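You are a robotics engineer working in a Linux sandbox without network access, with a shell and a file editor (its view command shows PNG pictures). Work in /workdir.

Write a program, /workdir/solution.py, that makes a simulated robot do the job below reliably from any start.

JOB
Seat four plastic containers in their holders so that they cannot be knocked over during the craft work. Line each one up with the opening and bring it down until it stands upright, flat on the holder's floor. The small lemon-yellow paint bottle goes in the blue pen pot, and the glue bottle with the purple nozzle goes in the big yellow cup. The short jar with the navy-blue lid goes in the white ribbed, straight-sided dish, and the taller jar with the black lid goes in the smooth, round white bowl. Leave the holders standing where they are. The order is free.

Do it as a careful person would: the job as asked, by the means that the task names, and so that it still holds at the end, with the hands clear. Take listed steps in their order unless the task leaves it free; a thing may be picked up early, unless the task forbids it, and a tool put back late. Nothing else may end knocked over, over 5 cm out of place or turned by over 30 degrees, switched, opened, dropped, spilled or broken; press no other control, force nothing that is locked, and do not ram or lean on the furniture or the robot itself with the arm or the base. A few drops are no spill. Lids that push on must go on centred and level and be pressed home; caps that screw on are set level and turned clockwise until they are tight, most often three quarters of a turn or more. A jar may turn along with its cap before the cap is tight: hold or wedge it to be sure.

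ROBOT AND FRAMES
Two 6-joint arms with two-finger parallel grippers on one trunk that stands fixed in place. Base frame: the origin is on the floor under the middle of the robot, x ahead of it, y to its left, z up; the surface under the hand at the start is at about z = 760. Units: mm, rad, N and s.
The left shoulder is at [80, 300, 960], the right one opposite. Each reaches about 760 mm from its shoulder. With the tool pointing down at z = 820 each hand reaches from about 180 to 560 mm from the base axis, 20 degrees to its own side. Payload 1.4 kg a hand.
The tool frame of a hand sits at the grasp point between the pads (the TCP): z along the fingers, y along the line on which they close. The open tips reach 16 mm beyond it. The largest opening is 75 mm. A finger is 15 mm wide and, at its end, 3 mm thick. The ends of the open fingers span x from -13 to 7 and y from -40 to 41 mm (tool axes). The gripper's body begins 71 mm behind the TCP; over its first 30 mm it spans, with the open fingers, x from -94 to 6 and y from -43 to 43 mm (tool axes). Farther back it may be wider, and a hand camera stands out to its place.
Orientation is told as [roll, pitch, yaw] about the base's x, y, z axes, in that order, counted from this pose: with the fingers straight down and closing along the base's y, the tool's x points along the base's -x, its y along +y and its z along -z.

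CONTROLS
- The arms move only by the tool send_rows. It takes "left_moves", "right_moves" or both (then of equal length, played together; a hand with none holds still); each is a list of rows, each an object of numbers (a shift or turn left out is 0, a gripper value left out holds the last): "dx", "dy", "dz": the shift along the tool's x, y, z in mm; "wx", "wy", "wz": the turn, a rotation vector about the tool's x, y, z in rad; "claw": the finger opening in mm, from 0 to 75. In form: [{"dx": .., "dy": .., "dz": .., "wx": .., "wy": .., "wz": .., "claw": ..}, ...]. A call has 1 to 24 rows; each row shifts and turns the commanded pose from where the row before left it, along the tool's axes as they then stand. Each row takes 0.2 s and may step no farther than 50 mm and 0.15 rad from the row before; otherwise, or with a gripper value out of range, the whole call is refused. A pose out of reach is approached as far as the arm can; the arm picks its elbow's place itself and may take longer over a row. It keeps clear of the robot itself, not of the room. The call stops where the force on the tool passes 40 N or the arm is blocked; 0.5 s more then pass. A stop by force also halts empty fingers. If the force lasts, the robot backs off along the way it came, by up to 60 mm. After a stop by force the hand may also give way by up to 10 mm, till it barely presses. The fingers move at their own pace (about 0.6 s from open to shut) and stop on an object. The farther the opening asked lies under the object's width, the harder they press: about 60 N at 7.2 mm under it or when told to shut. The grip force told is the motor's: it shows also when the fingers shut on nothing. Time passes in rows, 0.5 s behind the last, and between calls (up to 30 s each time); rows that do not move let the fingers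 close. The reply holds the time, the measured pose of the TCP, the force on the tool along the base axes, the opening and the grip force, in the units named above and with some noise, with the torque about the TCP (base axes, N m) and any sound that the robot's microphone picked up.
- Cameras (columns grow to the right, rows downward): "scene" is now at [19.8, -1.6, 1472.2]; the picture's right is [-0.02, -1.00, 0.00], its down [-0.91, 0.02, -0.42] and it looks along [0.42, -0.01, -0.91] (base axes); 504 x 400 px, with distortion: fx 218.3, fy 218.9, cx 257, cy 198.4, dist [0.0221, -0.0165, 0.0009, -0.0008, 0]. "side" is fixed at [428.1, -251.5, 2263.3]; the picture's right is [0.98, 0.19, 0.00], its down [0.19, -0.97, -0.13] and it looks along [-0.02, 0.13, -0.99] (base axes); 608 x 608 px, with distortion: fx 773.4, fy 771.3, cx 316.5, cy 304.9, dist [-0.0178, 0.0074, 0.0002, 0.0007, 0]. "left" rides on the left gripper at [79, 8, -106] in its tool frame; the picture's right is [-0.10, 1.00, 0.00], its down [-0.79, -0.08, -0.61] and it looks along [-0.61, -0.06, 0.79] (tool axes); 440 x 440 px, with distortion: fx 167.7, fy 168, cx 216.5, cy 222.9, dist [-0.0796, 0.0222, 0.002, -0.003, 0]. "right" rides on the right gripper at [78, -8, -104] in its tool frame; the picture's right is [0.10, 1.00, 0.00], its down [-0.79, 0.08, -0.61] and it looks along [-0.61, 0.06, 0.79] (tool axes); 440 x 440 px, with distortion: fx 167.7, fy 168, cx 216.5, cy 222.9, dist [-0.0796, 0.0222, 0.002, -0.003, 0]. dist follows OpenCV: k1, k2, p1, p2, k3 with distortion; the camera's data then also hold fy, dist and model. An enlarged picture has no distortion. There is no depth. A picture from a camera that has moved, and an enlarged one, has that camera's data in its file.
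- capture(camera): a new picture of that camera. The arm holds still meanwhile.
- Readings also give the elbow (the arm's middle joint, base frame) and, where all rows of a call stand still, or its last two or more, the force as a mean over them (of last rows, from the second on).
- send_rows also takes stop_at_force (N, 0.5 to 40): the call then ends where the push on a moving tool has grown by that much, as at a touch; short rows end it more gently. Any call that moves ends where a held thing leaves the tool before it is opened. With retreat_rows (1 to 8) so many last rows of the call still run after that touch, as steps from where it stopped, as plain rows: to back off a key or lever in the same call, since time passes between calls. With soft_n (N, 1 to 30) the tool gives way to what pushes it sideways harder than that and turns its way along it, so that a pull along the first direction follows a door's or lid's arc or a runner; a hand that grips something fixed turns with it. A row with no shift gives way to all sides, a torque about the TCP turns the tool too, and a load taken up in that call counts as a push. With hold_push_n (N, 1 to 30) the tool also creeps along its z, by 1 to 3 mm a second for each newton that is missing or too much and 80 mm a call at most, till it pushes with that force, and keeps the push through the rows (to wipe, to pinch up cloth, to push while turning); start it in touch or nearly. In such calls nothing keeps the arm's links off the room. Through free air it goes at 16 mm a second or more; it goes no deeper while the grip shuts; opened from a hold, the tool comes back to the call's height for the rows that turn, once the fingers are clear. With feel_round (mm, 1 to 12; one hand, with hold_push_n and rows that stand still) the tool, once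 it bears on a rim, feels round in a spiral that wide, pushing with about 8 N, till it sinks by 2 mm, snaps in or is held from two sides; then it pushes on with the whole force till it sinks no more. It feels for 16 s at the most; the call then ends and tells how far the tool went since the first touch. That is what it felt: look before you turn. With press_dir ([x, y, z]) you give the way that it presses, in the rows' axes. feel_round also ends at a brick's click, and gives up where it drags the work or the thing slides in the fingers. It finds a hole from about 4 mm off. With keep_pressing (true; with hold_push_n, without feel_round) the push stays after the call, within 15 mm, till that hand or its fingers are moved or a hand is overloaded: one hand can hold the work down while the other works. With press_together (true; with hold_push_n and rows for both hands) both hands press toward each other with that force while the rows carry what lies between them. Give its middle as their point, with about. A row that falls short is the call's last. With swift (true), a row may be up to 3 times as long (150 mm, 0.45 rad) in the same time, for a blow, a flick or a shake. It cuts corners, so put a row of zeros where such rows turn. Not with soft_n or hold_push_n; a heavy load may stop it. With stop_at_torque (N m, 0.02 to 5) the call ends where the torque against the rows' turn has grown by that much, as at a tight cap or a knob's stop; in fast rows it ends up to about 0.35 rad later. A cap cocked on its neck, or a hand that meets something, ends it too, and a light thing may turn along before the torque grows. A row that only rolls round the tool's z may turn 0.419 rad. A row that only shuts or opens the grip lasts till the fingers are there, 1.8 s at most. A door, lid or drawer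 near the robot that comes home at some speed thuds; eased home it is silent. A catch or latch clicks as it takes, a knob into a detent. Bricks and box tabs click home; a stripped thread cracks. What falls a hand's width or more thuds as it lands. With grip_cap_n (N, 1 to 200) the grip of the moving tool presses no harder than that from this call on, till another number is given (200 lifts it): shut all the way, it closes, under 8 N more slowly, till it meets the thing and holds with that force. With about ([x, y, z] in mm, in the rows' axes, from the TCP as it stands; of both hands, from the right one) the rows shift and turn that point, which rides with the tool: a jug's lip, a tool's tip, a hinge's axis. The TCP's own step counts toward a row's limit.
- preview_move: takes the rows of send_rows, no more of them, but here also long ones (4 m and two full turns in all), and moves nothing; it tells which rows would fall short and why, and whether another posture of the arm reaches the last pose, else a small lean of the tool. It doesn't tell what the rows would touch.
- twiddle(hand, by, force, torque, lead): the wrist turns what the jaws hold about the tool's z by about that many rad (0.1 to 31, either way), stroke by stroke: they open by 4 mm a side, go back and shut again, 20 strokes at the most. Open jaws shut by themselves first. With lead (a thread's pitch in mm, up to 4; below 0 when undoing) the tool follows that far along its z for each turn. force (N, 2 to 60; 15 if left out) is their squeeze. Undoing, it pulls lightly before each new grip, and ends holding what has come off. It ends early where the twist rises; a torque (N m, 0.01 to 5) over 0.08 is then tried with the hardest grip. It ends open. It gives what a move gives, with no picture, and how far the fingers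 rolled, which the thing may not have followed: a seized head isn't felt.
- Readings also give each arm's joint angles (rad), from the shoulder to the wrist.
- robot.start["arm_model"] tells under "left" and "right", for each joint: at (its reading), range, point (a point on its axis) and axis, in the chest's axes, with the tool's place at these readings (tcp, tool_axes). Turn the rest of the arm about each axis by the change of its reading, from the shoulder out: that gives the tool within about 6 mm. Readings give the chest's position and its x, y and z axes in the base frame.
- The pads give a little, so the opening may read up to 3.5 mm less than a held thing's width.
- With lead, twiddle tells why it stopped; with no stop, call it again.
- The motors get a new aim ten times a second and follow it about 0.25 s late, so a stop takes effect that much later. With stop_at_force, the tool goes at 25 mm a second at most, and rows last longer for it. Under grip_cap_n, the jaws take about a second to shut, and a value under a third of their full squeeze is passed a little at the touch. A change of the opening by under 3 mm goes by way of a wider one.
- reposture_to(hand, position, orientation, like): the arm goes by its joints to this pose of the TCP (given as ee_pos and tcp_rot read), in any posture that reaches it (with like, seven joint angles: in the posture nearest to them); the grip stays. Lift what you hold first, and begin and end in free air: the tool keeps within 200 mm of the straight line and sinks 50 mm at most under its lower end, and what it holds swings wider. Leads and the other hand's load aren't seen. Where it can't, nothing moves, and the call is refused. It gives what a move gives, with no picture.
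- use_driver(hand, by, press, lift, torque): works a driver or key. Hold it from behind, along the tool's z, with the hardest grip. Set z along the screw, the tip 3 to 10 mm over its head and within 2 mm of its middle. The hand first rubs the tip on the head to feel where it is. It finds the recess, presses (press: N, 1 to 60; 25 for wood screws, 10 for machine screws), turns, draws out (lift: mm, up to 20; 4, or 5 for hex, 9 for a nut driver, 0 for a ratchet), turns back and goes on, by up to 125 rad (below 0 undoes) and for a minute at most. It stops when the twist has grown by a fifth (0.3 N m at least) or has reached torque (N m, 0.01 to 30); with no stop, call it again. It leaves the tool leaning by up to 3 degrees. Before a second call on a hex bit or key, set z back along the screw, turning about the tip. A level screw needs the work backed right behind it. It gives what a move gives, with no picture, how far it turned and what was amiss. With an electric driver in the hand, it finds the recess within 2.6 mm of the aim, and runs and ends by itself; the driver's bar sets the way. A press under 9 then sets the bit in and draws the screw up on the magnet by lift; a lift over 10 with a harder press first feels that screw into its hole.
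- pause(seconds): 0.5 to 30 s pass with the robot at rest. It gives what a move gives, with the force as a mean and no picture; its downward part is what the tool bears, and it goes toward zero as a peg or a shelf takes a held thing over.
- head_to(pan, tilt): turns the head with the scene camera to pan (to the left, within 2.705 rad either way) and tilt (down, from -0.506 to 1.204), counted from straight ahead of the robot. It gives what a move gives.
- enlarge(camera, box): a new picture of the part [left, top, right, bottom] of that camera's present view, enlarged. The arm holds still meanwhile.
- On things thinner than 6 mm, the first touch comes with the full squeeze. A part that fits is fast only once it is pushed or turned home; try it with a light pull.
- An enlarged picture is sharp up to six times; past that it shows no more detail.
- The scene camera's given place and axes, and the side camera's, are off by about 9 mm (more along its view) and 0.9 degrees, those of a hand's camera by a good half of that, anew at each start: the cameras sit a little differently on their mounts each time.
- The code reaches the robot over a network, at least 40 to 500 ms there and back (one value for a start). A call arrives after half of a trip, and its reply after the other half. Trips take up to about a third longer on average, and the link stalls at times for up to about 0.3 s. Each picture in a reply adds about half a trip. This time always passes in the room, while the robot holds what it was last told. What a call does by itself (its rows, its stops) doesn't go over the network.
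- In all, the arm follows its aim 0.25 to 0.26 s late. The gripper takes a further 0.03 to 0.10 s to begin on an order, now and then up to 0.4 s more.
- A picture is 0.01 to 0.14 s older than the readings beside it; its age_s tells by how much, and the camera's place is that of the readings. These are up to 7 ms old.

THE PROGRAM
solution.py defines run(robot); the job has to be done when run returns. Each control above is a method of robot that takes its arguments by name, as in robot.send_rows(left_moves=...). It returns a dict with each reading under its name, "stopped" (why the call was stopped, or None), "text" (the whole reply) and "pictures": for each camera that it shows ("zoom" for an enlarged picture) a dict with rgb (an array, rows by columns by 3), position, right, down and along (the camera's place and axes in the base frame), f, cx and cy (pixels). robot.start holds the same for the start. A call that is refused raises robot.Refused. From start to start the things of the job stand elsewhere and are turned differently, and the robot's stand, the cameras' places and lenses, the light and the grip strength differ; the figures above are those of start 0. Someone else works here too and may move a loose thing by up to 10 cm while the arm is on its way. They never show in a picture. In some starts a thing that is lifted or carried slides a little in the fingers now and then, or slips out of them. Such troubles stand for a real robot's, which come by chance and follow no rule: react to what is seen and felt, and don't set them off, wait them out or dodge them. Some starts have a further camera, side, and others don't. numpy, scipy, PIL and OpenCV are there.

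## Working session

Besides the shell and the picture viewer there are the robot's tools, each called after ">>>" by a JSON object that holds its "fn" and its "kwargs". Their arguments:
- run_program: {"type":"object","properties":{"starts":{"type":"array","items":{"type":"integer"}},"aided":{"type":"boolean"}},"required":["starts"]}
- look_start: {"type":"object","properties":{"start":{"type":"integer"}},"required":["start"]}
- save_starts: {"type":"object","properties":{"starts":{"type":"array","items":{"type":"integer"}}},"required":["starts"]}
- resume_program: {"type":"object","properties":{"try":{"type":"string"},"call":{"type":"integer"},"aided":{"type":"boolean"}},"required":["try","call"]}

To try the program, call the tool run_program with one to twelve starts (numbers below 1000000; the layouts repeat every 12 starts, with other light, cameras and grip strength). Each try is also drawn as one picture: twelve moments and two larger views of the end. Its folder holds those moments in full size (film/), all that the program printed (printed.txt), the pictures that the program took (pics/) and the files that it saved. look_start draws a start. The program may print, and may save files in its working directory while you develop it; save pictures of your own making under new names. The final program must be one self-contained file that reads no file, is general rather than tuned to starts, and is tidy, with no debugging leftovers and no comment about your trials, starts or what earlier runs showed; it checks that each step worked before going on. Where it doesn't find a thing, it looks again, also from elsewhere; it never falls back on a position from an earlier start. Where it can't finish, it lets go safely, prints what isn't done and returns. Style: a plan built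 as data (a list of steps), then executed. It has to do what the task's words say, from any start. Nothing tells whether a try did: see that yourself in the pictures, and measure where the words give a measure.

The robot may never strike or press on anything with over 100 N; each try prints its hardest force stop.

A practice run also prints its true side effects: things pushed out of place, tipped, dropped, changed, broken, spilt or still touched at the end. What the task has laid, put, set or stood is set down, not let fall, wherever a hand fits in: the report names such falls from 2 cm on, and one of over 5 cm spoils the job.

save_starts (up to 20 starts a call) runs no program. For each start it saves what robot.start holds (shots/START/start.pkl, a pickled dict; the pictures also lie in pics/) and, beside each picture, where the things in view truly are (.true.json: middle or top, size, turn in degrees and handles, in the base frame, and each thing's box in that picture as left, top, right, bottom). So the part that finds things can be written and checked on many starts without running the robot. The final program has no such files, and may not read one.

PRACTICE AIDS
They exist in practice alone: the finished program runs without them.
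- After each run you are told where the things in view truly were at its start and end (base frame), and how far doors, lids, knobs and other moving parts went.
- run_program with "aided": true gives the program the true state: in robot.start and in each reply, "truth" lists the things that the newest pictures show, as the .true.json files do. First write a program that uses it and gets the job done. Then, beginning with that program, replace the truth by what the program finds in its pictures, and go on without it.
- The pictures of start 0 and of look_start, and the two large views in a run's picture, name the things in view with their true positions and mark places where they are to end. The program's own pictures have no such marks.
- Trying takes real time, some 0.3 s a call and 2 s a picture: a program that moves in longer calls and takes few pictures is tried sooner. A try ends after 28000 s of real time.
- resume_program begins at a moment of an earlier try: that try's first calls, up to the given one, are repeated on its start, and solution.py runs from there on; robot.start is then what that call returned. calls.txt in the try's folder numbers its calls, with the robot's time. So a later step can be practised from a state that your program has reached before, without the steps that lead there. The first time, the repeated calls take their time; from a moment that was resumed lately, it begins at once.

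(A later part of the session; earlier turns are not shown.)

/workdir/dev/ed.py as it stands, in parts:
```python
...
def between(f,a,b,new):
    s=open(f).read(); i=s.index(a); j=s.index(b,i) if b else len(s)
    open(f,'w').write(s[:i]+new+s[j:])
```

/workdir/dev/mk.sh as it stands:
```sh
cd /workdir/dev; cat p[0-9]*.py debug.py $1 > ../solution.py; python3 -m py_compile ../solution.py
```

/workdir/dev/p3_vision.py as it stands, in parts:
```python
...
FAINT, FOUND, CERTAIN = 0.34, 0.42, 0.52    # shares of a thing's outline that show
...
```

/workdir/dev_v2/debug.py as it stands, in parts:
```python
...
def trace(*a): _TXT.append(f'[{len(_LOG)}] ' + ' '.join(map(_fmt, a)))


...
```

```bash
cd /workdir/dev && cat p5_arm.py
```

```text
# ---------------------------------------------------------------- the arms

class Trouble(Exception):
    """A step did not work."""


WIDE_OPEN = 75.0
TOOL_DOWN = np.diag([-1.0, 1.0, -1.0])
HAND_VIEW = [80, 0, 360, 280]
PAD = np.array([0.0, 0.0, 7.0])     # where, in the tool frame, a container's axis passes the pads


class Fingers:
    """The outline of both fingers in the tool frame, as the hand's camera sees it."""
    INNER = ((3.0, 0.0, 17.0), (-4.0, 0.0, 16.5), (-14.0, 0.0, 5.0), (-20.5, 0.0, -2.5), (-26.0, 0.4, -11.0),
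             (-32.0, 0.8, -19.0), (-38.5, 1.3, -26.0))
    OUTER = ((7.0, 2.7, 15.5), (7.0, 5.4, 2.0), (7.0, 6.6, -6.0), (7.0, 10.7, -20.0), (7.0, 15.3, -31.0),
             (7.0, 23.0, -49.0))
    END = ((6.0, 0.0, 16.5), (7.0, 2.7, 15.5))
    ROOT = ((7.0, 25.0, -57.0), (7.0, 25.0, -70.0), (-47.0, 0.0, -70.0), (-47.0, 0.0, -33.0))
    middle, colours = np.zeros(3), ()

    def __init__(self, opening):
        self.opening = opening

    def both(self, points):
        return [(np.array(points) + [0.0, self.opening / 2, 0.0]) * [1, side, 1] for side in (-1, 1)]

    def edges(self, _eye, spacing):
        lines = [along(line, spacing) for part in (self.INNER, self.OUTER) for line in self.both(part)]
        lines += [along(line, 0.4) for line in self.both(self.END)]
        return tuple(np.vstack(part) for part in zip(*lines))

    def blank_out(self, picture, mount):
        for finger in self.both(self.INNER + self.OUTER + self.ROOT):
            hull = cv2.convexHull(picture.project(apply(inverse(mount), finger)).astype(np.int32))
            cv2.fillConvexPoly(picture.free, hull, 0)
            cv2.polylines(picture.free, [hull], True, 0, 7)

    def paired(self, balls):
        return np.array([(x, side * (self.opening / 2 + y), z, radius) for side in (-1, 1) for x, y, z, radius in balls])

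    def tips(self):
        """Balls (x, y, z, radius) that stand for the fingertips."""
        return self.paired(((4, 1, 14, 3), (-3, 1, 13, 3), (4, 2, 5, 3), (-11, 2, 4, 3), (3, 3, -5, 4), (-18, 3, -5, 4)))

    def hand(self):
        """Balls that enclose the rest of the fingers, the gripper, its camera and the wrist."""
        fingers = self.paired(((0, 6, -18, 7), (-22, 6, -18, 8), (-3, 9, -31, 10), (-30, 9, -31, 11),
                               (-5, 15, -46, 14), (-10, 10, -65, 21), (-45, 10, -62, 21), (-75, 10, -68, 21)))
        gripper = [(x, y, -88, 29) for x in (-15, -70) for y in (-22, 22)]
        camera = [(86, 0, -113, 25), (55, 0, -120, 13), (30, 0, -125, 13), (5, 0, -130, 13)]
        wrist = [(-44, 0, -130, 36), (-44, 0, -175, 48), (-44, 0, -235, 60)]
        return np.vstack([fingers, gripper, camera, wrist])


def clearance(tools, balls, places, table_z=TABLE_Z):
    """For each tool pose, the least distance of the balls it carries from the table and the things."""
    centres = balls[:, :3] @ np.swapaxes(tools[..., :3, :3], -1, -2) + tools[..., None, :3, 3]
    return (np.minimum(centres[..., 2] - table_z, distances(centres, places)) - balls[:, 3]).min(axis=-1)


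def backed_off(tools, rise, back=0.0):
    """Tool poses drawn up along the faces of the pads by rise, and back along the fingers."""
    across, result = tools[..., :3, 1], tools.copy()
    result[..., :3, 3] += rise * unit(UP - across * across[..., 2:]) - back * tools[..., :3, 2]
    return result


class Arm:
    """One arm. Its methods take true tool poses; the readings differ from them by the slack."""
    UPPER_ARM, FOREARM, FOREARM_BEND, WRIST, SHOULDER_OFFSET = 264.0, 252.2, 0.2402, 74.0, 20.0
    WRIST_IN_TOOL = (-44.0, 0.0, -166.3)
    WRIST_RANGE = np.array([1.51, 1.3, 2.0])
    PLAY = np.array([0.0025, 0.011, 0.008, 0.008, 0.003, 0.003])     # the dead band that friction gives each joint
    STIFFNESS = np.array([80e3, 80e3, 80e3, 10e3, 10e3, 10e3])      # N mm / rad

    def __init__(self, robot, name):
        self.robot, self.name = robot, name
        self.state = robot.start
        first, second = np.array(self.state["arm_model"][name]["point"][:2]) + self.state["chest position"]
        self.base = np.array([first[0], first[1], second[2]])
        self.side = np.sign(self.base[1])
        self.aim = self.reading()
        self.told_mount = inverse(self.aim) @ camera_pose(self.state["pictures"][name])
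        self.mount = self.told_mount
        self.slack = np.zeros(6)
        self.droop = np.zeros(6)    # what the joints give beyond what the load explains
        self.last_look = None       # the reading at which the slack was last measured
        self.load, self.load_pose, self.held_at = None, None, 0.0

    # Where the hand is.

    def reading(self):
        axes = Rotation.from_euler("xyz", self.state[f"{self.name}_tcp_rot"]).as_matrix()
        return pose(self.state[f"{self.name}_ee_pos"], axes @ TOOL_DOWN)

    @staticmethod
    def with_slack(frames, slack):
        return pose(slack[:3]) @ frames @ pose(axes=turn(slack[3:]))

    def tool(self):
        return self.with_slack(self.reading(), self.slack)

    def doubt(self):
        """By about how much the slack may have changed since it was measured."""
        if self.last_look is None:
            return np.repeat([16.0, 0.06], 3)
        travel = np.linalg.norm((self.reading() - self.last_look)[:3, 3])
        change = self.angles(self.reading()) - self.angles(self.last_look)
        wrist_turn = np.linalg.norm([change[1:4].sum(), *change[4:]])
        return np.repeat([min(2.0 + travel / 30, 8.0), 0.004 + travel / 1e5 + 0.03 * wrist_turn], 3)

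    def camera(self):
        return self.tool() @ self.mount

    def load_place(self):
        return self.tool() @ self.load_pose

    def opening(self):
        return self.state[f"{self.name}_opening"]

    def force(self):
        return np.array(self.state[f"{self.name}_contact_force"])

    # Where it can go.

    def bearing(self, point):
        return np.arctan2(point[1] - self.base[1], point[0] - self.base[0])

    def station(self, bearing, outward, height, tilt):
        """The tool at a bearing to the arm's own side and a height over the table, leaning outward by tilt."""
        frame = pose((outward, 0.0, TABLE_Z + height - self.base[2]), turn((0.0, -tilt, 0.0)) @ TOOL_DOWN)
        return pose(self.base, turn(UP * bearing * self.side)) @ frame

    def parked(self):
        return self.station(1.1, 260.0, 280.0, 0.6)

    def solve(self, frames):
        """The joint angles that give readings, and about how many mm these lie within the arm's reach."""
        x, y, z = np.moveaxis(frames[..., :3, :3] @ self.WRIST_IN_TOOL + frames[..., :3, 3] - self.base, -1, 0)
        bearing, outward = np.arctan2(y, x), np.hypot(x, y)
        ahead, left, up = np.moveaxis(frames[..., :3, :3], (-2, -1), (0, 1))
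        ahead, left = np.cos(bearing) * ahead + np.sin(bearing) * left, np.cos(bearing) * left - np.sin(bearing) * ahead
        slope = np.arctan2(up[2], ahead[2])
        x, z = outward - self.WRIST * np.cos(slope) - self.SHOULDER_OFFSET, z - self.WRIST * np.sin(slope)
        span, rise = np.hypot(x, z), np.arctan2(z, x)
        upper, lower = (np.arccos(np.clip((span ** 2 + near ** 2 - far ** 2) / (2 * span * near), -1.0, 1.0))
                        for near, far in ((self.UPPER_ARM, self.FOREARM), (self.FOREARM, self.UPPER_ARM)))
        across = np.sin(slope) * ahead - np.cos(slope) * up
        angles = np.stack([bearing, -rise - upper, upper + lower, rise - lower - self.FOREARM_BEND - slope,
                           np.arcsin(np.clip(left[2], -1.0, 1.0)), np.arctan2(-across[1], across[0])], axis=-1)
        limits = [self.UPPER_ARM + self.FOREARM - 5.0 - span, span - 120.0, x - 20.0,
                  200 * np.min(self.WRIST_RANGE - abs(angles[..., 3:]), axis=-1)]
        return angles, np.min(limits, axis=0)

    def angles(self, frames):
        return self.solve(frames)[0]

    def frame_at(self, angles):
        """The reading that belongs to the joint angles."""
        frame = pose(self.base)
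        lengths = (0.0, self.SHOULDER_OFFSET, self.UPPER_ARM, self.FOREARM, self.WRIST, 0.0)
        bends = (0.0, 0.0, 0.0, self.FOREARM_BEND, 0.0, 0.0)
        for length, axis, angle in zip(lengths, np.eye(3)[[2, 1, 1, 1, 2, 0]], angles + bends):
            frame = frame @ pose((length, 0.0, 0.0), turn(axis * angle))
        return frame @ pose(axes=turn((0.0, np.pi / 2, 0.0))) @ inverse(pose(self.WRIST_IN_TOOL))

    def posture(self, tools):
        return self.angles(self.with_slack(tools, -self.slack))

    def spare_reach(self, tools):
        return self.solve(self.with_slack(tools, -self.slack))[1]

    def sweep(self, start, end, stride):
        """Poses from start to end, at most stride apart, on an arc about the shoulder."""
        ends = []
        for frame in (start, end):
            bearing = self.bearing(frame[:3, 3])
            local = inverse(pose(self.base, turn(UP * bearing))) @ frame
            ends.append(np.r_[local[:3, 3], bearing, Rotation.from_matrix(local[:3, :3] @ TOOL_DOWN).as_euler("YXZ")])
        change = ends[1] - ends[0]
        length = max(np.hypot(np.linalg.norm(change[:3]), change[3] * max(ends[0][0], ends[1][0])),
                     300.0 * abs(change[3:]).sum())
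        way = np.linspace(*ends, int(length / stride) + 2)[1:]
        swing = Rotation.from_rotvec(way[:, 3:4] * UP)
        return poses(self.base + swing.apply(way[:, :3]), swing * Rotation.from_euler("YXZ", way[:, 4:])) @ pose(axes=TOOL_DOWN)

    def path(self, stations, stride):
        return np.vstack([self.sweep(start, end, stride) for start, end in zip(stations, stations[1:])])

    def balls(self):
        """Balls in the tool frame that stand for the hand and what it holds."""
        fingers = Fingers(self.opening())
        skin = apply(self.load_pose, self.load.skin) if self.load else np.zeros((0, 3))
        return np.vstack([fingers.tips(), fingers.hand(), np.c_[skin, np.full(len(skin), 2.0)]])

    def drawn_in(self, frame, by):
        return shifted(frame, -by * unit((frame[:3, 3] - self.base) * [1, 1, 0]))

    def ways(self, start, goal):
        """Stations on some ways from start to goal: up, across or round the near side, and down."""
        low, high = sorted((start[2, 3], goal[2, 3]))
        for level in np.arange(high + 200.0, low, -25.0):
            rises = [max(level - frame[2, 3], 0.0) for frame in (start, goal)]
            for slant, detour in product((0.0, 0.4, 0.8), (0.0, 90.0, 170.0)):
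                out, back = (self.drawn_in(shifted(frame, UP * rise), slant * rise)
                             for frame, rise in zip((start, goal), rises))
                crossing = self.sweep(out, back, 30.0)
                yield [out, self.drawn_in(crossing[len(crossing) // 2], detour), back, goal]

    def route(self, goal, places):
        """Stations on a short way to the goal that stays in reach and clear of the things."""
        start, balls = self.tool(), self.balls()
        least = np.clip(clearance(np.array([start, goal]), balls, places).min() - 3.0, 0.5, 6.0)
        least_reach = min(0.0, self.spare_reach(start) - 1.0)
        best = (np.inf, None)
        for stations in self.ways(start, goal):
            frames = self.path([start] + stations, 15.0)
            if len(frames) < best[0] and self.spare_reach(frames).min() >= least_reach:
                gaps = clearance(frames, balls, places)
                slope = abs(stations[0][2, 3] - stations[2][2, 3])
                cost = len(frames) + slope / 5 + np.sum(np.maximum(28.0 - gaps, 0.0) ** 2) / 40
                rising = np.abs(frames[:, :2] - start[:2]).max(axis=(1, 2)) < 1e-3
                if cost < best[0] and np.all(rising | (gaps >= least)):
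                    best = (cost, stations)
        if best[1] is None:
            raise Trouble(f"the {self.name} hand has no clear way")
        return best[1]

    # Moving.

    def sag(self, angles, weight):
        """How far the joints give under a weight in the hand."""
        point = apply(self.load_pose, 0.85 * self.load.middle) if self.load else PAD
        heights = np.array([apply(self.frame_at(angles + step), point)[2] for step in 0.001 * np.eye(7, 6)])
        return weight * (heights[6] - heights[:6]) / 0.001 / self.STIFFNESS

    def send(self, rows, aim, **options):
        try:
            self.state = self.robot.send_rows(**{f"{self.name}_moves": rows}, **options)
        except self.robot.Refused as refusal:
            raise Trouble(f"a move was refused: {refusal}") from refusal
        stopped = self.state["stopped"]
        self.aim = self.reading() if stopped or f"{self.name} hand out of reach" in self.state["text"] else aim
        if self.load and self.opening() < self.held_at / 2:
            lost, self.load = self.load, None
            raise Trouble(f"the {lost.name} slipped out of the fingers")
        if stopped:
            raise Trouble(f"the {self.name} hand was stopped: {stopped}")

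    def command(self, aims, stride, **options):
        """Lead the commanded pose through the aims."""
        frames = [self.aim, *self.path([self.aim] + aims, stride)]
        for first in range(0, len(frames) - 1, 24):
            part = frames[first:first + 25]
            moves = [np.r_[(inverse(start) @ end)[:3, 3], turn_between(start, end)] for start, end in zip(part, part[1:])]
            self.send([dict(zip(("dx", "dy", "dz", "wx", "wy", "wz"), map(float, move))) for move in moves],
                      part[-1], **options)

    def give(self, angles):
        return self.sag(angles, self.load.weight if self.load else 0.0) + self.droop

    def follow(self, stations):
        """Move through free air."""
        self.command([self.frame_at(angles - self.give(angles)) for angles in map(self.posture, stations)],
                     20.0 if self.load else 35.0)

    def edge_to(self, goal):
        """A short, slow move that allows for the joints' friction and for the load."""
        start, end = self.angles(self.reading()), self.posture(goal)
        lead = self.PLAY * np.clip((end - start) / 0.003, -1.0, 1.0)
        self.command([self.frame_at(angles + lead - self.give(angles)) for angles in (start, end)],
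                     6.0, stop_at_force=20.0)

    def bear_down(self, force):
        """Stay in place, leave the load's weight to what it stands on and add the force."""
        angles = self.angles(self.reading())
        self.command([self.frame_at(angles + self.sag(angles, force))], 4.0)

    def touch_down(self, start, depth):
        """Lower the load in small steps from start till it goes no farther, and leave its weight there."""
        last = np.inf
        for drop in np.arange(0.0, depth, 3.0):
            goal = shifted(start, -drop * UP)
            self.edge_to(goal)
            height, aimed = (apply(tool @ self.load_pose, self.load.middle)[2] for tool in (self.tool(), goal))
            trace("  probe", drop, height - aimed, last - height, self.force())
            if height - aimed > (3.0 if last - height < 1.0 else 6.0) and last - height < 2.0:
                self.bear_down(1.0)
                self.bear_down(0.0)
                return
            last = height
        raise Trouble(f"the {self.load.name} does not meet the floor")

    def miss(self, goal):
        """How far the pads, or the foot of what they hold, are from where the goal would put them."""
        point = self.load_pose[:3, 3] if self.load else PAD
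        return float(np.linalg.norm((apply(self.tool(), point) - apply(goal, point)) * [1.0, 1.0, 0.5]))

    def settle_at(self, goal, tolerance):
        for _ in range(4):
            self.edge_to(goal)
            error = self.angles(self.reading()) - self.posture(goal)
            self.droop = np.clip(0.9 * self.droop + 0.35 * error, -0.012, 0.012)
            trace("   edge", (self.tool() - goal)[:3, 3], np.degrees(turn_between(goal, self.tool())), self.miss(goal), error * 1000)
            if self.miss(goal) < tolerance:
                break

    def set_fingers(self, opening):
        self.send([{"claw": float(min(opening, WIDE_OPEN))}, {}], self.aim)

    # Its camera.

    def picture(self, box=None):
        return Picture(self.robot.enlarge(camera=self.name, box=box or HAND_VIEW)["pictures"]["zoom"])

    def find_mount(self):
        """Measure where the camera sits on the hand, from the open fingers in its picture."""
        picture, fingers = self.picture([120, 130, 320, 330]), Fingers(self.opening())
        camera = inverse(self.told_mount)
        spread = np.array([4.0, 4.0, 4.0, 0.006, 0.006, 0.006])
        start = Template(picture, {fingers: camera}, [fingers]).search(np.eye(4), spread)
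        result = fit(picture, lambda step: {fingers: nudge(step) @ camera}, spread, start)
        trace("mount", self.name, result.values[:3], np.degrees(result.values[3:]), result.support.get(fingers))
        if result.support.get(fingers, 0.0) < 0.5:
            return False
        self.mount = inverse(nudge(result.values) @ camera)
        return True
```

```bash
cd /workdir/dev && cat p7_planner.py p8_job.py p9_plan.py
```

```text
# ---------------------------------------------------------------- choosing how to move a container

HOVER, STAND_OFF, OVER_RIM = 35.0, 60.0, 25.0
LOOSE = 10.0        # how much the fingers open to let go
UPRIGHT, LYING = 0.0, np.pi / 2
AWKWARD, DEAD_END = 3e3, 1e5    # costs
HEADINGS = np.array([pose(axes=turn(UP * angle)) for angle in np.radians(np.arange(0, 360, 10))])
TILTS = np.array([pose(axes=turn((0.0, -angle, 0.0)) @ TOOL_DOWN) for angle in np.radians([35, 45, *range(-170, 181, 10)])])


@dataclass
class Grip:
    arm: Arm
    tool: np.ndarray        # the tool's pose in the container's frame
    opening: float          # of the fingers on their way in
    width: float            # of the container between the pads
    cost: float


@dataclass
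class Transfer:
    grip: Grip
    goal: np.ndarray        # the container's pose at the end
    cost: float
    holder: Shape = None    # none for a place on the table


def cost_of(option):
    return option.cost


def shortage(room, enough):
    """A cost that grows without bound as the room runs out."""
    return np.where(room > 0.0, 300.0 * np.maximum(enough / np.maximum(room, 1e-6) - 1.0, 0.0), np.inf)


def strain(arm, stations, opening, others):
    """How awkward it is to pass through the stations; each is an array of tool poses, one for each option."""
    stations, fingers = np.array(stations), Fingers(opening)
    angles = arm.posture(stations[0])
    tilt = np.pi / 2 - arm.FOREARM_BEND - angles[..., 1:4].sum(axis=-1)
    costs = 150.0 * np.sum(angles[..., 4:] ** 2, axis=-1) + 500.0 * (tilt - 0.65) ** 2
    costs += shortage(arm.spare_reach(stations).min(axis=0), 25.0) + shortage(-stations[0][..., 2, 2] - 0.3, 0.1)
    open_ = np.isfinite(costs)
    costs[open_] += (shortage(clearance(stations[:, open_], fingers.tips(), others).min(axis=0) + 2.5, 12.0)
                     + shortage(clearance(stations[0][open_], fingers.tips(), {}) - 2.0, 6.0)
                     + shortage(clearance(stations[:, open_], fingers.hand(), others).min(axis=0), 30.0))
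    return costs


def transfers(container, grips, attitude, spots, rise, others, surcharges=0.0):
    """Ways to put a container down from the given height, the best first.

    There is one for each spot or, if the container is to lie, for each direction.
    """
    best = {}
    for grip in grips:
        rolled = pose(axes=turn((attitude, 0.0, 0.0))) @ HEADINGS[::18 if container.oval else 1]
        frame = resting(container, rolled[np.argmin((rolled @ grip.tool)[:, 2, 2])][:3, :3])
        goals = poses(spots, Rotation.identity())[:, None] @ HEADINGS @ frame
        tools = goals @ grip.tool
        costs = grip.cost + surcharges + strain(grip.arm, [tools, shifted(tools, UP * rise)], grip.width + LOOSE, others)
        for spot, heading in np.argwhere(np.isfinite(costs)):
            key = heading if attitude == LYING else spot
            if key not in best or costs[spot, heading] < best[key].cost:
                best[key] = Transfer(grip, goals[spot, heading], costs[spot, heading])
    return sorted(best.values(), key=cost_of)


class Planner:
    """The ways to move one container among the other things."""

    def __init__(self, arms, table, container):
        self.arms, self.table, self.container = arms, table, container
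        self.others = without(table.places, container)

    def holds(self):
        """Tool poses in the container's frame, by tilt and direction, with the width held and a cost."""
        container = self.container
        for rank, height in enumerate(container.grip_heights):
            options = pose(UP * height) @ HEADINGS @ TILTS[:, None] @ pose(-PAD)
            options = options[clearance(options[:, 0], Fingers(WIDE_OPEN).hand(), {container: pose()}, -np.inf) > 1.0]
            width, slimness = container.width_at(height), container.slimness_at(height)
            if slimness < 1.0:
                yield options[:, 0::18], width * slimness, 400.0 * rank
                options = options[:, 9::18]
            yield options, width, 400.0 * rank

    def grips(self, place):
        """The ways to take the container from a place: the best direction for each tilt and height."""
        grips = []
        for options, width, cost in self.holds():
            tools = place @ options
            stations = [tools, backed_off(tools, HOVER / 2), backed_off(tools, HOVER), backed_off(tools, HOVER, STAND_OFF)]
            openings = (WIDE_OPEN, min(width + 12.0, WIDE_OPEN))
            for arm in self.arms:
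                costs = np.array([strain(arm, stations, opening, self.others) + cost + 400.0 * narrow
                                  for narrow, opening in enumerate(openings)])
                for tilt in np.flatnonzero(np.isfinite(costs).any(axis=(0, 2))):
                    narrow, heading = np.unravel_index(costs[:, tilt].argmin(), costs[:, tilt].shape)
                    grips.append(Grip(arm, options[tilt, heading], openings[narrow], width, costs[narrow, tilt, heading]))
        return grips

    def into_holder(self, grips):
        """The best way, if any, to seat the container, gripped near its top with the camera looking from the side."""
        holder = HOLDER_OF[self.container]
        if holder in self.table.missing:
            return []
        grips = [grip for grip in grips if 0.3 < np.arctan2(-grip.tool[2, 0], -grip.tool[2, 2]) < 1.1
                 and apply(grip.tool, PAD)[2] + holder.floor > holder.height - 10.0]
        seat, others = self.others[holder][:3, 3] + UP * holder.floor, without(self.others, holder)
        if distances(seat + UP * np.arange(0.0, 200.0, 10.0)[:, None], others).min() < self.container.radius:
            return []
        rise = holder.height - holder.floor + OVER_RIM + 5.0
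        return [replace(option, holder=holder) for option in transfers(self.container, grips, UPRIGHT, [seat], rise, others)]

    def onto_table(self, grips, place, attitude):
        """Ways to put the container on a free spot; each costs more the harder the next move will be."""
        container = self.container
        extent = np.hypot(container.radius, np.sin(attitude) * container.height / 2)
        spots = self.table.spots()
        room = np.min([distances(spots + UP * z, self.others) for z in range(0, 160, 25)], axis=0) - extent
        spots, room = spots[room > 8.0], room[room > 8.0]
        strays = {shape: frame for shape, frame in self.others.items() if shape in self.table.missing}
        surcharges = (shortage(room - 8.0, 30.0) + np.linalg.norm(spots - place[:3, 3], axis=1)
                      + 50.0 * np.maximum(MOST_MOVED + extent - distances(spots, strays), 0.0))
        options = transfers(container, grips, attitude, spots, 60.0, self.others, surcharges[:, None])[:20]
        for option in options:
            grips = self.grips(option.goal)
            sequels = self.into_holder(grips) if attitude == UPRIGHT else transfers(
                container, grips, UPRIGHT, [(*option.goal[:2, 3], TABLE_Z)], 60.0, {})
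            option.cost += min(map(cost_of, sequels), default=DEAD_END)
        return options

    def best(self, grips, place):
        """Into the holder if that can be done; else onto the table, standing or at least lying better."""
        fallen = lean(place) > 0.8
        options = [] if fallen else self.into_holder(grips)
        for attitude in (UPRIGHT, LYING)[:1 + fallen]:
            if min(map(cost_of, options), default=np.inf) > AWKWARD * (1 + fallen):
                options += self.onto_table(grips, place, attitude)
        return min((option for option in options if option.cost < DEAD_END), key=cost_of, default=None)


# ---------------------------------------------------------------- the steps of the job

def settled(frame):
    """The pose that a container takes when it is let go nearly upright."""
    return aligned(frame, pose(frame[:3, 3])) if lean(frame) < 0.15 else frame


def check_seat(container, frame, holder_frame):
    holder = HOLDER_OF[container]
    if apart(frame, holder_frame) > holder.bore - container.radius + 5.0:
        raise Trouble(f"the {container.name} is not in the {holder.name}")
    if frame[2, 3] - TABLE_Z > holder.floor + 7.0:
        raise Trouble(f"the {container.name} is not all the way down in the {holder.name}")
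    if lean(frame) > np.radians(5.0):
        raise Trouble(f"the {container.name} leans in the {holder.name}")


class Job:
    """The steps that a plan is made of. Each takes the container concerned and raises Trouble if it fails."""

    def __init__(self, robot):
        self.arms = [Arm(robot, "left"), Arm(robot, "right")]
        self.table = Table(robot)
        self.ready, self.seated = set(), set()
        self.arm = None         # the arm that is out over the table
        self.transfer = None    # what that arm is doing
        self.origin = None      # the container's pose when the transfer was chosen

    # Looking.

    def clear_view(self, _):
        """Raise both hands and swing them aside; measure how their cameras sit."""
        for arm in self.arms:
            if arm not in self.ready:
                self.ready.add(arm)
                self.arm = arm
                arm.follow([arm.drawn_in(shifted(arm.tool(), UP * 105.0), 8.0), arm.parked()])
                self.arm = None
            if arm.mount is arm.told_mount and not arm.find_mount():
                arm.follow([arm.station(0.0, 260.0, 280.0, 1.1)])
                arm.find_mount()
                arm.follow([arm.parked()])

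    def survey(self, _):
        self.table.survey()
        self.seated = set(filter(self.table.in_holder, self.seated))

    def find(self, container):
        """Look from the hands for a container or its holder that the head camera has missed."""
        for shape in (HOLDER_OF[container], container):
            for arm in self.arms:
                for bearing in (0.2, -0.25, -0.7):
                    if shape in self.table.missing:
                        self.arm = arm
                        arm.follow(arm.route(arm.station(bearing, 430.0, 255.0, 0.45), self.table.places))
                        self.table.look(arm, sought=[shape])
                self.withdraw(container)
            if shape in self.table.missing:
                raise Trouble(f"the {shape.name} was not found")

    # Choosing.

    def present_grip(self):
        return replace(self.transfer.grip, tool=inverse(self.arm.load_pose), cost=0.0)

    def choose(self, container):
        """Choose the grip, unless the container is in the hand already, and where the container goes."""
        planner = Planner(self.arms, self.table, container)
        if self.holding():
            transfer = planner.best([self.present_grip()], self.arm.load_place())
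        else:
            self.origin = self.table.places[container]
            transfer = planner.best(planner.grips(self.origin), self.origin)
        if not transfer:
            raise Trouble(f"no hand has the room and the reach to move the {container.name}")
        if self.arm not in (None, transfer.grip.arm):
            raise Trouble(f"the {container.name} is now better placed for the other hand")
        self.transfer = transfer
        trace_transfer(transfer)

    def choose_spot(self, container):
        planner = Planner(self.arms, self.table, container)
        grips, place = [self.present_grip()], self.arm.load_place()
        options = planner.onto_table(grips, place, UPRIGHT) or planner.onto_table(grips, place, LYING)
        if not options:
            raise Trouble(f"there is no free spot for the {container.name}")
        self.transfer = min(options, key=cost_of)
        trace_transfer(self.transfer)

    # Where the tool has to be, and getting there.

    def holding(self):
        return bool(self.arm and self.arm.load)

    def at_container(self, container, rise=0.0, back=0.0):
        return backed_off(aligned(self.origin, self.table.places[container]) @ self.transfer.grip.tool, rise, back)

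    def at_goal(self, rise):
        """The tool's pose with the held container straight over where it is to go."""
        transfer, held = self.transfer, self.arm.load_pose
        holder = transfer.holder
        goal = shifted(self.table.places[holder], UP * holder.floor) if holder else transfer.goal
        return aligned(transfer.goal @ transfer.grip.tool @ held, shifted(goal, UP * rise)) @ inverse(held)

    def depth(self):
        """How far the container goes down inside the holder."""
        holder = self.transfer.holder
        return holder.height - holder.floor if holder else 10.0

    def travel(self, container, goal_of, wanted):
        """Go to a pose near the wanted thing, with a look before coming down; choose anew if it has been moved."""
        for coming_down in (False, True, True, True, True):
            expected = self.table.places.get(wanted)
            stations = self.arm.route(goal_of(), self.table.places)
            self.arm.follow(stations if coming_down else stations[:-1])
            self.table.look(self.arm, wanted if coming_down else None)
            if wanted and displaced(expected, self.table.places[wanted]):
                self.choose(container)
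            elif self.arm.miss(goal_of()) < 30.0:
                return
        raise Trouble(f"the {self.arm.name} hand does not get to its place")

    def line_up(self, goal_of, wanted, tolerance):
        """Edge to a pose near the wanted thing, looking after every move."""
        arm, expected = self.arm, self.table.places.get(wanted)
        for leniency in (1.0, 1.3, 2.0):
            arm.settle_at(goal_of(), 0.7 * tolerance)
            self.table.look(arm, wanted)
            if wanted and displaced(expected, self.table.places[wanted]):
                raise Trouble(f"the {wanted.name} has moved")
            trace(" miss", (arm.tool() - goal_of())[:3, 3], np.degrees(turn_between(goal_of(), arm.tool())), arm.miss(goal_of()), arm.opening())
            if arm.miss(goal_of()) < leniency * tolerance:
                return
        raise Trouble(f"the {arm.name} hand does not line up")

    # Taking a container.

    def approach(self, container):
        self.arm = self.transfer.grip.arm
        self.travel(container, lambda: self.at_container(container, HOVER, STAND_OFF), container)
        self.arm.set_fingers(self.transfer.grip.opening)
        self.line_up(lambda: self.at_container(container, HOVER), container, 4.0)

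    def grasp(self, container):
        arm = self.arm
        self.line_up(lambda: self.at_container(container), container, 2.2)
        arm.set_fingers(0.0)
        trace(" closed", arm.opening(), arm.state[arm.name + "_grasp_force"])
        if abs(arm.opening() - self.transfer.grip.width) > 6.0:
            raise Trouble(f"the fingers did not close on the {container.name}")
        arm.load, arm.held_at = container, arm.opening()
        arm.load_pose = inverse(arm.tool()) @ self.table.take(container)

    def lift(self, container):
        """Raise the container off the table, and over the rim of a holder that it is in."""
        arm = self.arm
        skin = apply(arm.load_place(), container.skin)
        rims = [shape.height for shape, frame in self.table.places.items()
                if np.linalg.norm(skin[:, :2] - frame[:2, 3], axis=1).min() < shape.bore]
        arm.edge_to(shifted(arm.tool(), UP * max(TABLE_Z + max(rims, default=10.0) + 15.0 - skin[:, 2].min(), 5.0)))
        self.table.look(arm)

    def check_hold(self, container):
        pads = apply(inverse(self.arm.load_pose), PAD)
        if np.linalg.norm(pads - apply(self.transfer.grip.tool, PAD)) > 13.0:
            raise Trouble(f"the {container.name} has slid too far to be carried")

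    # Putting it down.

    def carry(self, container):
        self.travel(container, lambda: self.at_goal(self.depth() + OVER_RIM), self.transfer.holder)
        self.line_up(lambda: self.at_goal(self.depth() + 10.0), self.transfer.holder, 4.0)

    def lower(self, container):
        arm, holder = self.arm, self.transfer.holder
        for rise in np.arange(15.0, self.depth() - 10.0, 50.0)[::-1]:
            self.line_up(lambda: self.at_goal(rise), holder, 3.0)
        arm.touch_down(self.at_goal(0.0 if holder else 6.0), 30.0)
        if holder:
            self.table.look(arm, holder)
            trace("  rest", arm.load_place()[:3, 3] - self.table.places[holder][:3, 3], np.degrees(lean(arm.load_place())), arm.force())
            check_seat(container, arm.load_place(), self.table.places[holder])

    def sink(self, container):
        """Lower the container onto whatever is under it."""
        self.arm.touch_down(self.arm.tool(), apply(self.arm.load_place(), container.middle)[2] - TABLE_Z)

    def release(self, _):
        """Loosen the fingers and draw them up."""
        arm = self.arm
        if self.holding():
            self.table.put(arm.load, settled(arm.load_place()))
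            arm.load = None
        if arm:
            arm.set_fingers(arm.opening() + LOOSE)
            goals = [backed_off(arm.tool(), rise) for rise in (45.0, 30.0, 15.0)]
            arm.edge_to(next((goal for goal in goals if arm.spare_reach(goal) > 0.0), arm.tool()))

    def inspect(self, container):
        """See that the container, let go, stands upright on its holder's floor."""
        arm, table, holder = self.arm, self.table, self.transfer.holder
        if holder:
            picture = table.look(arm, holder)
            scene = seen_from(arm.camera(), table.places)
            frame = track(picture, scene, container, scene[container], np.array([4.0, 4.0, 3.0, 0.08, 0.08, 0.03]))
            if frame is None:
                raise Trouble(f"the {container.name} is not seen in the {holder.name}")
            frame = arm.camera() @ frame
            trace("  seat", (frame - table.places[holder])[:3, 3], np.degrees(lean(frame)))
            check_seat(container, frame, table.places[holder])
            table.put(container, settled(frame))
            self.seated.add(container)

    def withdraw(self, _):
        if self.arm:
            self.arm.follow(self.arm.route(self.arm.parked(), self.table.places))
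            self.arm.set_fingers(WIDE_OPEN)
            self.arm = None


# ---------------------------------------------------------------- the plan

Step = namedtuple("Step", "action container")

TRANSFER = (Job.find, Job.choose, Job.approach, Job.grasp, Job.lift, Job.check_hold,
            Job.carry, Job.lower, Job.release, Job.inspect, Job.withdraw, Job.survey)
SET_ASIDE = (Job.lift, Job.choose_spot, Job.carry, Job.lower, Job.release)
MOST_PLANS, MOST_FAILURES = 40, 8


def steps(actions, container=None):
    return [Step(action, container) for action in actions]


def plan_for(containers):
    plan = steps((Job.clear_view, Job.survey))
    for container in containers:
        plan += steps(TRANSFER, container)
    return plan


def execute(job, plan):
    """Carry out the steps in turn. Gives the step that failed, if one did."""
    for step in plan:
        trace(step.action.__name__.upper(), step.container)
        try:
            step.action(job, step.container)
        except Trouble as trouble:
            print(f"{step.action.__name__}: {trouble}")
            trace("TROUBLE", trouble)
            return step
    return None


def recover(job):
    """Set down what is held, on a free spot or else straight below, and get the hand clear."""
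    for actions in (SET_ASIDE, (Job.sink,)):
        if job.holding():
            execute(job, steps(actions, job.arm.load))
    for step in steps((Job.release, Job.withdraw)):
        execute(job, [step])


def run(robot):
    job, failures = Job(robot), Counter()
    for _ in range(MOST_PLANS):
        left = [container for container in HOLDER_OF
                if container not in job.seated and failures[container] < MOST_FAILURES]
        if not left:
            break
        failed = execute(job, plan_for(sorted(left, key=lambda container: failures[container] // 2)))
        if failed:
            failures[failed.container] += 1
            recover(job)
    for container, holder in HOLDER_OF.items():
        if container not in job.seated:
            print(f"Not done: the {container.name} is not seated in the {holder.name}.")
```

```bash
cd /workdir/dev && grep -n "shown = {" -A3 ../dev_v2/p6_map.py; cat ed.py replay.py brief.py; ls /workdir; ls /workdir/* | head -120
```

```text
122:        shown = {shape: share > (FOUND if places[shape] is self.places.get(shape) else CERTAIN)
123-                 and np.all(abs(change) < 5 * spread) for shape, share in support.items()}
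124-        if any(shown.values()):
125-            arm.slack, arm.last_look = arm.slack + change, reading
def sub(f,*pairs):
    s=open(f).read()
    for a,b in zip(pairs[::2],pairs[1::2]):
        assert s.count(a)==1,(f,a,s.count(a))
        s=s.replace(a,b)
    open(f,'w').write(s)
def between(f,a,b,new):
    s=open(f).read(); i=s.index(a); j=s.index(b,i) if b else len(s)
    open(f,'w').write(s[:i]+new+s[j:])
# replay.py run last_call [-v] : run the present code on the logged replies
from tools import *
class End(Exception): pass
class Mock:
    Refused=End
    def __init__(s,run,last): s.start,s.L,_=load(run); s.i=0; s.last=last
    def __getattr__(s,n):
        def call(**k):
            if any('claw' in r and 'dx' in r for a,v in s.L[s.i][1].items() if 'moves' in a for r in v): s.i+=1
            if s.i>=s.last or s.L[s.i][0]!=n: print('replay ends at',s.i,n); raise SystemExit
            s.i+=1; return s.L[s.i-1][2]
        return call
JOBS=[]; _init=Job.__init__
def init(self,robot): _init(self,robot); JOBS.append(self)
Job.__init__=init
_route=Arm.route
def DIAG(arm,g,places):
    try: return _route(arm,g,places)
    except Trouble:
        s=arm.tool(); print('  ROUTE gaps',clearance(np.array([s,g]),arm.balls(),places),'reach',arm.spare_reach(np.array([s,g])),s[:3,3],np.degrees(arm.posture(s)),g[:3,3],np.degrees(arm.posture(g)))
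        for w in list(arm.ways(s,g))[-25::3]:
            fr=arm.path([s]+w,15.); ga=clearance(fr,arm.balls(),places); r=arm.spare_reach(fr)
            print(w[2][:3,3],'g%.0f@%d r%.0f@%d/%d'%(ga.min(),ga.argmin(),r.min(),r.argmin(),len(r)),np.degrees(arm.posture(fr[r.argmin()])))
        raise
Arm.route=DIAG
if __name__=='__main__':
    M=Mock(sys.argv[1],int(sys.argv[2])); run(M)
# brief.py run... : the story of a try
import re,sys,glob
for f in sorted(sum([glob.glob(f'../runs/{a}/trace.txt') for a in sys.argv[1:]],[])):
    print('==',f.split('/')[2]); true={}; place={}; prev=''
    for l in open(f):
        l=re.sub(' +',' ',l.strip()).replace('.0,',',').replace('.0]',']')
        m=re.match(r'\[\d+\] TRUE (\w+) (.*)',l)
        if m: true[m[1]]=m[2]
        m=re.match(r'\[\d+\] place (\w+) (.*)',l)
        if m: place[m[1]]=m[2]
        m=re.match(r'\[\d+\] CHOOSE (\w+)',l)
        if m: c=m[1]; head='%s true %s%s'%(c,true.get(c),' seen '+place.pop(c) if c in place else '')
        if ' transfer ' in l:
            m=re.match(r'(\[\d+\]) transfer (\w)\w+ (t .* op \d+) (\d+)\S+ to (\w+) \[(.*?)\] (lean \d+) .* (\d+)\.\d+$',l)
            print(m[1],head,'|',m[2],m[3],m[4],'->',m[5] if m[5]!='None' else m[7],m[8]); head=''
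        elif re.search('TROUBLE|DROP|relocated|TEXT|STOP|MOVE',l) and 'slipped out' not in l:
            if l.split(']',1)[1]!=prev: print('   ',l[:130])
            prev=l.split(']',1)[1]
        if 'RELEASE' in l: place={}
__pycache__
dev
dev_v1
dev_v2
pics
runs
shots
solution.py
start0
v
/workdir/solution.py

/workdir/__pycache__:
solution.cpython-313.pyc

/workdir/dev:
a.txt
aimat.py
b.txt
base0.py
brief.py
bundle.py
c.txt
col.py
debug.py
drop.py
ed.py
f5.pkl
f6.pkl
fing.py
fits.pkl
getfits.py
harm.py
hough.py
hv.py
id1.py
jt.py
jt2.py
kin0.py
mk.sh
mont.py
move.py
moved.py
ov.py
p0_head.py
p1_shapes.py
p2.bak
p2_things.py
p3_vision.py
p4_survey.py
p5_arm.py
p6_map.py
p7_planner.py
p8_job.py
p9_plan.py
pl.py
plot.py
reloc.py
rep.pkl
replay.py
show.py
sv.py
sv1.py
t1.py
t2.py
t3.py
t4.py
t5.py
tools.py

/workdir/dev_v1:
aimat.py
base0.py
bundle.py
col.py
debug.py
fing.py
getfits.py
harm.py
hough.py
id1.py
jt.py
jt2.py
kin0.py
mk.sh
mont.py
ov.py
p0_head.py
p1_shapes.py
p2.bak
p2_things.py
p3_vision.py
p4_survey.py
p5_arm.py
p6_map.py
p7_job.py
plot.py
replay.py
show.py
t1.py
t2.py
tools.py

/workdir/dev_v2:
debug.py
p0_head.py
p1_shapes.py
p2_things.py
p3_vision.py
p4_survey.py
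p5_arm.py
p6_map.py
p7_planner.py
p8_job.py
p9_plan.py

/workdir/pics:

/workdir/runs:
002_start2
003_start3
003_start6
004_start9
005_start10
005_start11
005_start5
005_start8
006_start0
007_start0
008_start0
```

```bash
cd /workdir/dev && sed -n 100,132p ../dev_v2/p6_map.py; cat > st.py <<'E'
import re,glob,numpy as np
rows=[]
for f in sorted(glob.glob('../runs/01[45]_*/trace.txt')):
    for l in open(f):
        if '  table' in l:
            for n,s,c in re.findall(r'(\w+)=(\d\.\d\d)/(\d+)',l): rows.append((n,float(s),int(c),f.split('/')[2],l.split(']')[0]))
print(len(rows))
if not rows:
  for f in sorted(glob.glob('../runs/01[678]_*/trace.txt')):
    for l in open(f):
        if '  table' in l:
            for n,s,c in re.findall(r'(\w+)=(\d\.\d\d)/(\d+)',l): rows.append((n,float(s),int(c),f.split('/')[2],l.split(']')[0]))
print(len(rows))
S=np.array([r[1] for r in rows]);C=np.array([r[2] for r in rows])
for lo,hi in ((15,25),(25,50),(50,80),(80,120),(120,200),(200,400),(400,2000)):
    m=(C>=lo)&(C<hi)
    if m.any(): print(lo,hi,m.sum(),np.percentile(S[m],[1,3,5,10,25,50,75]).round(2), 'old fail',(S[m]<0.42).mean().round(3),'new fail',(S[m]<0.34+12/C[m]).mean().round(3),'alt',(S[m]<0.34+4/C[m]).mean().round(3))
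E
python3 st.py
```

```text
        raise Trouble(f"the {arm.load.name} is not seen in the hand")

    def see_things(self, arm, picture, places):
        """Fit the hand's true pose and the places to a picture.

        Gives, for each thing in view, whether it showed; at a new place it has to show more clearly.
        """
        reading = picture.camera @ inverse(arm.told_mount)
        in_hand = {arm.load: inverse(arm.mount) @ arm.load_pose} if arm.load else {}
        spread = arm.doubt()

        def camera_of(change):
            return arm.with_slack(reading, arm.slack + change) @ arm.mount

        template = Template(picture, {**seen_from(camera_of(0.0), places), **in_hand}, places)
        step = template.search(inverse(arm.mount), spread)
        results = [adjust(picture, camera_of, spread, start, places, 1.5, in_hand)
                   for start in (np.zeros(6), -np.r_[reading[:3, :3] @ step[:3], step[3:]])]
        change, fitted, support = max(results, key=lambda result: sum(share ** 2 for share in result[2].values())
                                      - 0.005 * np.sum((result[0] / spread) ** 2))
        trace("  table", arm.slack[:3] + change[:3], np.degrees(arm.slack[3:] + change[3:]), support)
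        trace_fit(picture, {**seen_from(camera_of(change), fitted), **in_hand}, {**support, **{s: 1.0 for s in in_hand}}, arm.load)
        shown = {shape: share > (FOUND if places[shape] is self.places.get(shape) else CERTAIN)
                 and np.all(abs(change) < 5 * spread) for shape, share in support.items()}
        if any(shown.values()):
            arm.slack, arm.last_look = arm.slack + change, reading
        for shape in sorted(filter(shown.get, shown), key=lambda shape: shape in HOLDER_OF):
            self.put(shape, fitted[shape])
            trace_place(shape, fitted[shape])
        return shown

    def look(self, arm, wanted=None, sought=()):
        """Take a picture from a hand and bring what is known up to date.
0
3712
15 25 142 [0.02 0.07 0.18 0.38 0.56 0.7  0.86] old fail 0.113 new fail 0.908 alt 0.239
25 50 456 [0.06 0.07 0.14 0.48 0.6  0.71 0.78] old fail 0.083 new fail 0.447 alt 0.099
50 80 583 [0.14 0.3  0.4  0.52 0.65 0.73 0.78] old fail 0.053 new fail 0.117 alt 0.053
80 120 918 [0.06 0.4  0.57 0.61 0.66 0.72 0.77] old fail 0.032 new fail 0.034 alt 0.029
120 200 1029 [0.11 0.51 0.59 0.63 0.68 0.73 0.77] old fail 0.025 new fail 0.026 alt 0.019
200 400 584 [0.05 0.08 0.16 0.57 0.64 0.7  0.75] old fail 0.062 new fail 0.062 alt 0.062
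```

```bash
cd /workdir/dev && python3 - <<'E'
from ed import *
between('p6_map.py','        shown = {shape: share > (FAINT','        if any(shown.values()):','''        shown = {}
        for shape, share in result.support.items():
            count = result.counts[shape]
            least = FAINT + 5 / count if places[shape] is self.places.get(shape) else FOUND + 12 / count
            if share > least or count > 50:
                shown[shape] = share > least and np.all(abs(change) < 5 * spread)
''')
E
sh mk.sh; cat tools.py; ls ../runs | tail -30; time python3 replay.py 017_start7 60 | tail -20
```

```text
import pickle,sys,time,glob,os
import numpy as np
from mont import mont
np.set_printoptions(precision=1,suppress=True,linewidth=200)
HERE=os.path.dirname(os.path.abspath(__file__))
for f in sorted(glob.glob(HERE+'/p[0-9]*.py')): exec(compile(open(f).read(),f,'exec'))
NAMES=dict(zip(['paint bottle','glue bottle','blue paint jar','black paint jar','pen pot','yellow cup','mixing dish','bead bowl'],THINGS))
SHORT=dict(zip(THINGS,['pnt','glu','sjar','tjar','pot','cup','dish','bowl']))
def true_map(truth): return {s:pose([*truth[n]['centre'][:2],760],turn([0,0,np.radians(truth[n]['yaw'])])) for n,s in NAMES.items()}
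def draw(rgb,pic,scene,k=2,col=(0,255,0)):
    im=cv2.resize(rgb,None,fx=k,fy=k,interpolation=cv2.INTER_CUBIC)
    for s,F in scene.items():
        P,_=visible_edges(pic,scene,s,4)
        for u in pic.project(apply(F,P)):
            x,y=np.rint((u+.5)*k-.5).astype(int); im[y:y+1+(k>1),x:x+1+(k>1)]=col
    return im


_SH=SHORT
def _f(a):
    if isinstance(a,Shape): return SHORT[a]
    if isinstance(a,dict): return ' '.join(f'{_f(k)}={_f(v)}' for k,v in a.items())
    return '%.2f'%a if isinstance(a,(float,np.floating)) else str(a)
OPT=dict(trace='-v' in sys.argv,guess='-g' in sys.argv)
def trace(*a):
    if OPT['trace']: print(*map(_f,a))
def trace_fit(*a): pass
def desc(shape,frame): return '%s %s lean %.0f dir %.0f'%(SHORT[shape],apply(frame,shape.middle).round(),np.degrees(lean(frame)),np.degrees(np.arctan2(frame[1,2],frame[0,2])))
GUESSES=[]
def trace_guess(shape,frame,support,colour,count,merit):
    GUESSES.append((shape,frame,support,colour,count,merit))
    if OPT['guess'] and merit>0.25: print('     ?',desc(shape,frame),'sup %.2f col %.2f n %d merit %.2f'%(support,colour,count,merit))
_s=open(HERE+'/debug.py').read(); exec(_s[_s.index('def trace_place'):_s.index('class _Rec')])
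def load(run): return pickle.load(open(glob.glob(f'{HERE}/../runs/{run}/log.pkl')[0],'rb'))
012_start5
012_start7
012_start8
012_start9
013_start15
013_start16
013_start2
013_start6
014_start6
015_start20
015_start21
015_start22
015_start23
015_start24
015_start26
015_start27
015_start28
015_start29
015_start30
016_start0
016_start4
016_start5
017_start10
017_start7
017_start8
017_start9
018_start11
018_start12
018_start2
018_start3
replay ends at 13 enlarge
real	0m12.052s
user	0m11.708s
sys	0m0.513s
```

```bash
cd /workdir/dev && (python3 replay.py 018_start2 80 -v | cut -c1-200 | tail -50)
```

```text
  track stay [ 2.6 -0.2  1.9] [0.2 1.1 0.1] glu=0.62 glu=255
  track search [ 3.9 -0.1  1.9] [1.8 0.4 1.8] glu=0.77 glu=255
  slid glu 0.63
  table [-12.9   4.4   2.8] [-1.1 -1.1  3.3] cup=0.81/60 pot=0.68/58
carry: the glue bottle slipped out of the fingers
TROUBLE the glue bottle slipped out of the fingers
RELEASE None
WITHDRAW None
CLEAR_VIEW None
SURVEY None
survey 0.06 [-0.  -1.1] cup=0.72 pot=0.67 tjar=0.84 bowl=0.75 dish=0.76 sjar=0.71 pnt=0.63
survey -2.65 [-0.2 -1.4] cup=0.77 pot=0.67 tjar=0.83 bowl=0.76 dish=0.75 sjar=0.71 pnt=0.64 glu=0.63
FIND glu
CHOOSE glu
transfer right t 50 h 139 op 75 21.43 to cup [ 581.1 -336.8  796. ] lean 0 [11.8 -6.8  1.7] 43.42
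APPROACH glu
  table [-5.8 -2.3  2.4] [-1.1 -1.8  3.5] cup=0.68/212 pot=0.79/73 glu=0.59/109
   edge [-0.1 -1.5  0.2] [-0.2 -0.2 -0.2] 1.52 [-4.6 -2.7  5.3 -6.5  6.6 -6.1]
  table [-4.  -2.9  2.7] [-1.  -2.1  3.4] cup=0.68/256 glu=0.46/164
 miss [ 2.3 -2.2  0.5] [-0.1 -0.5 -0.3] 3.19 75.00
GRASP glu
   edge [ 0.2 -0.9  1.1] [-0.2 -0.1 -0.4] 1.04 [-2.3 -1.7 -0.6 -0.3  4.3 -8.3]
  table [-3.8 -2.6  3.2] [-1.1 -2.2  3.4] cup=0.73/339 pot=0.59/48 glu=0.41/154
 miss [ 0.3 -0.8  1.6] [-0.2 -0.2 -0.3] 1.16 75.00
 closed 29.00 55.60
LIFT glu
  track stay [-0.   0.1 -0. ] [-0.1  0.2  0.1] glu=0.29 glu=271
  track search [-2.4  1.2  2.7] [ 1.6 -5.3 -0. ] glu=0.45 glu=261
  slid glu 0.32
  track search [-3.3  1.8  3.9] [-0.7 -5.4  0.5] glu=0.41 glu=257
  track search [-4.6  2.7  5.3] [-2.3 -9.3  2.9] glu=0.42 glu=240
  track search [-4.4  0.7  5.2] [ 0.6 -9.7 -2.4] glu=0.36 glu=241
  track search [-0.4  0.7 -1.6] [-2.3 -9.8 -1.1] glu=0.41 glu=261
  track search [-4.   2.   4.7] [-1.  -7.   0.4] glu=0.56 glu=255
  slid glu 0.43
  track search [-3.5  2.3  4.2] [-1.7 -5.7  1.2] glu=0.51 glu=249
  track search [-3.1  2.4  3.9] [-2.1 -3.9  1.4] glu=0.59 glu=251
  slid glu 0.46
  track search [-2.8  2.2  3.5] [-1.6 -3.3  1.2] glu=0.60 glu=252
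  slid glu 0.47
  track search [-2.3  2.   3. ] [-2.  -1.7  0.3] glu=0.79 glu=256
  slid glu 0.66
  table [-2.5 -2.7  1.4] [-1.1 -2.1  3.4] cup=0.82/75
CHECK_HOLD glu
CARRY glu
  track stay [ 0.  0. -0.] [-0.  0. -0.] glu=0.81 glu=257
  track search [ 0.1 -0.  -0.1] [-0.1 -0.  -0.1] glu=0.81 glu=256
  table [-2.3 -2.1  1.5] [-1.4 -2.   3.1] cup=0.84/73 pot=0.55/46
   edge [-0.3 -0.1  0.1] [-1.8  2.9  1.8] 9.89 [ -18.3   51.3 -105.1  100.2   50.5   21.3]
replay ends at 47 send_rows
```

>>> {"fn": "run_program", "kwargs": {"starts": [0], "aided": true}}

```text
start 0: the program ran to its end; ended at 247 s after 150 calls; force stops 0; side effects: none; picture: runs/019_start0/film.png
truly, at the start (base frame, mm): paint bottle middle [423.0, 22.0, 806.0], turned 131.0 degrees; pen pot middle [552.0, -121.0, 809.0], turned 76.0 degrees; blue paint jar middle [430.0, 130.0, 788.0], turned -90.0 degrees; mixing dish middle [549.0, 76.0, 783.0], turned 47.0 degrees; glue bottle middle [390.0, -71.0, 847.0], turned 177.0 degrees; yellow cup middle [514.0, -398.0, 835.0], turned 78.0 degrees; black paint jar middle [408.0, 361.0, 804.0], turned -92.0 degrees; bead bowl middle [575.0, 293.0, 785.0], turned -85.0 degrees; black paint lid middle [408.0, 361.0, 845.0], turned -92.0 degrees; blue paint lid middle [430.0, 130.0, 813.0], turned -90.0 degrees; bottle cap middle [423.0, 22.0, 848.0], turned 131.0 degrees; small wooden heart middle [679.0, 410.0, 763.0], turned -80.0 degrees; pine plaque middle [730.0, 270.0, 766.0], turned -90.0 degrees; wooden star middle [743.0, 476.0, 763.0], turned -70.0 degrees; fine brush middle [749.0, 141.0, 764.0], turned -2.0 degrees; slatted wooden heart middle [829.0, -218.0, 764.0], turned 154.0 degrees
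truly, at the end (base frame, mm): paint bottle middle [553.0, -121.0, 810.0], turned 115.0 degrees; pen pot middle [552.0, -121.0, 809.0], turned 76.0 degrees; blue paint jar middle [550.0, 75.0, 796.0], turned -89.0 degrees; mixing dish middle [549.0, 76.0, 783.0], turned 47.0 degrees; glue bottle middle [515.0, -400.0, 883.0], turned 137.0 degrees; yellow cup middle [515.0, -399.0, 835.0], turned 78.0 degrees; black paint jar middle [575.0, 293.0, 818.0], turned -98.0 degrees; bead bowl middle [575.0, 293.0, 785.0], turned -85.0 degrees
```

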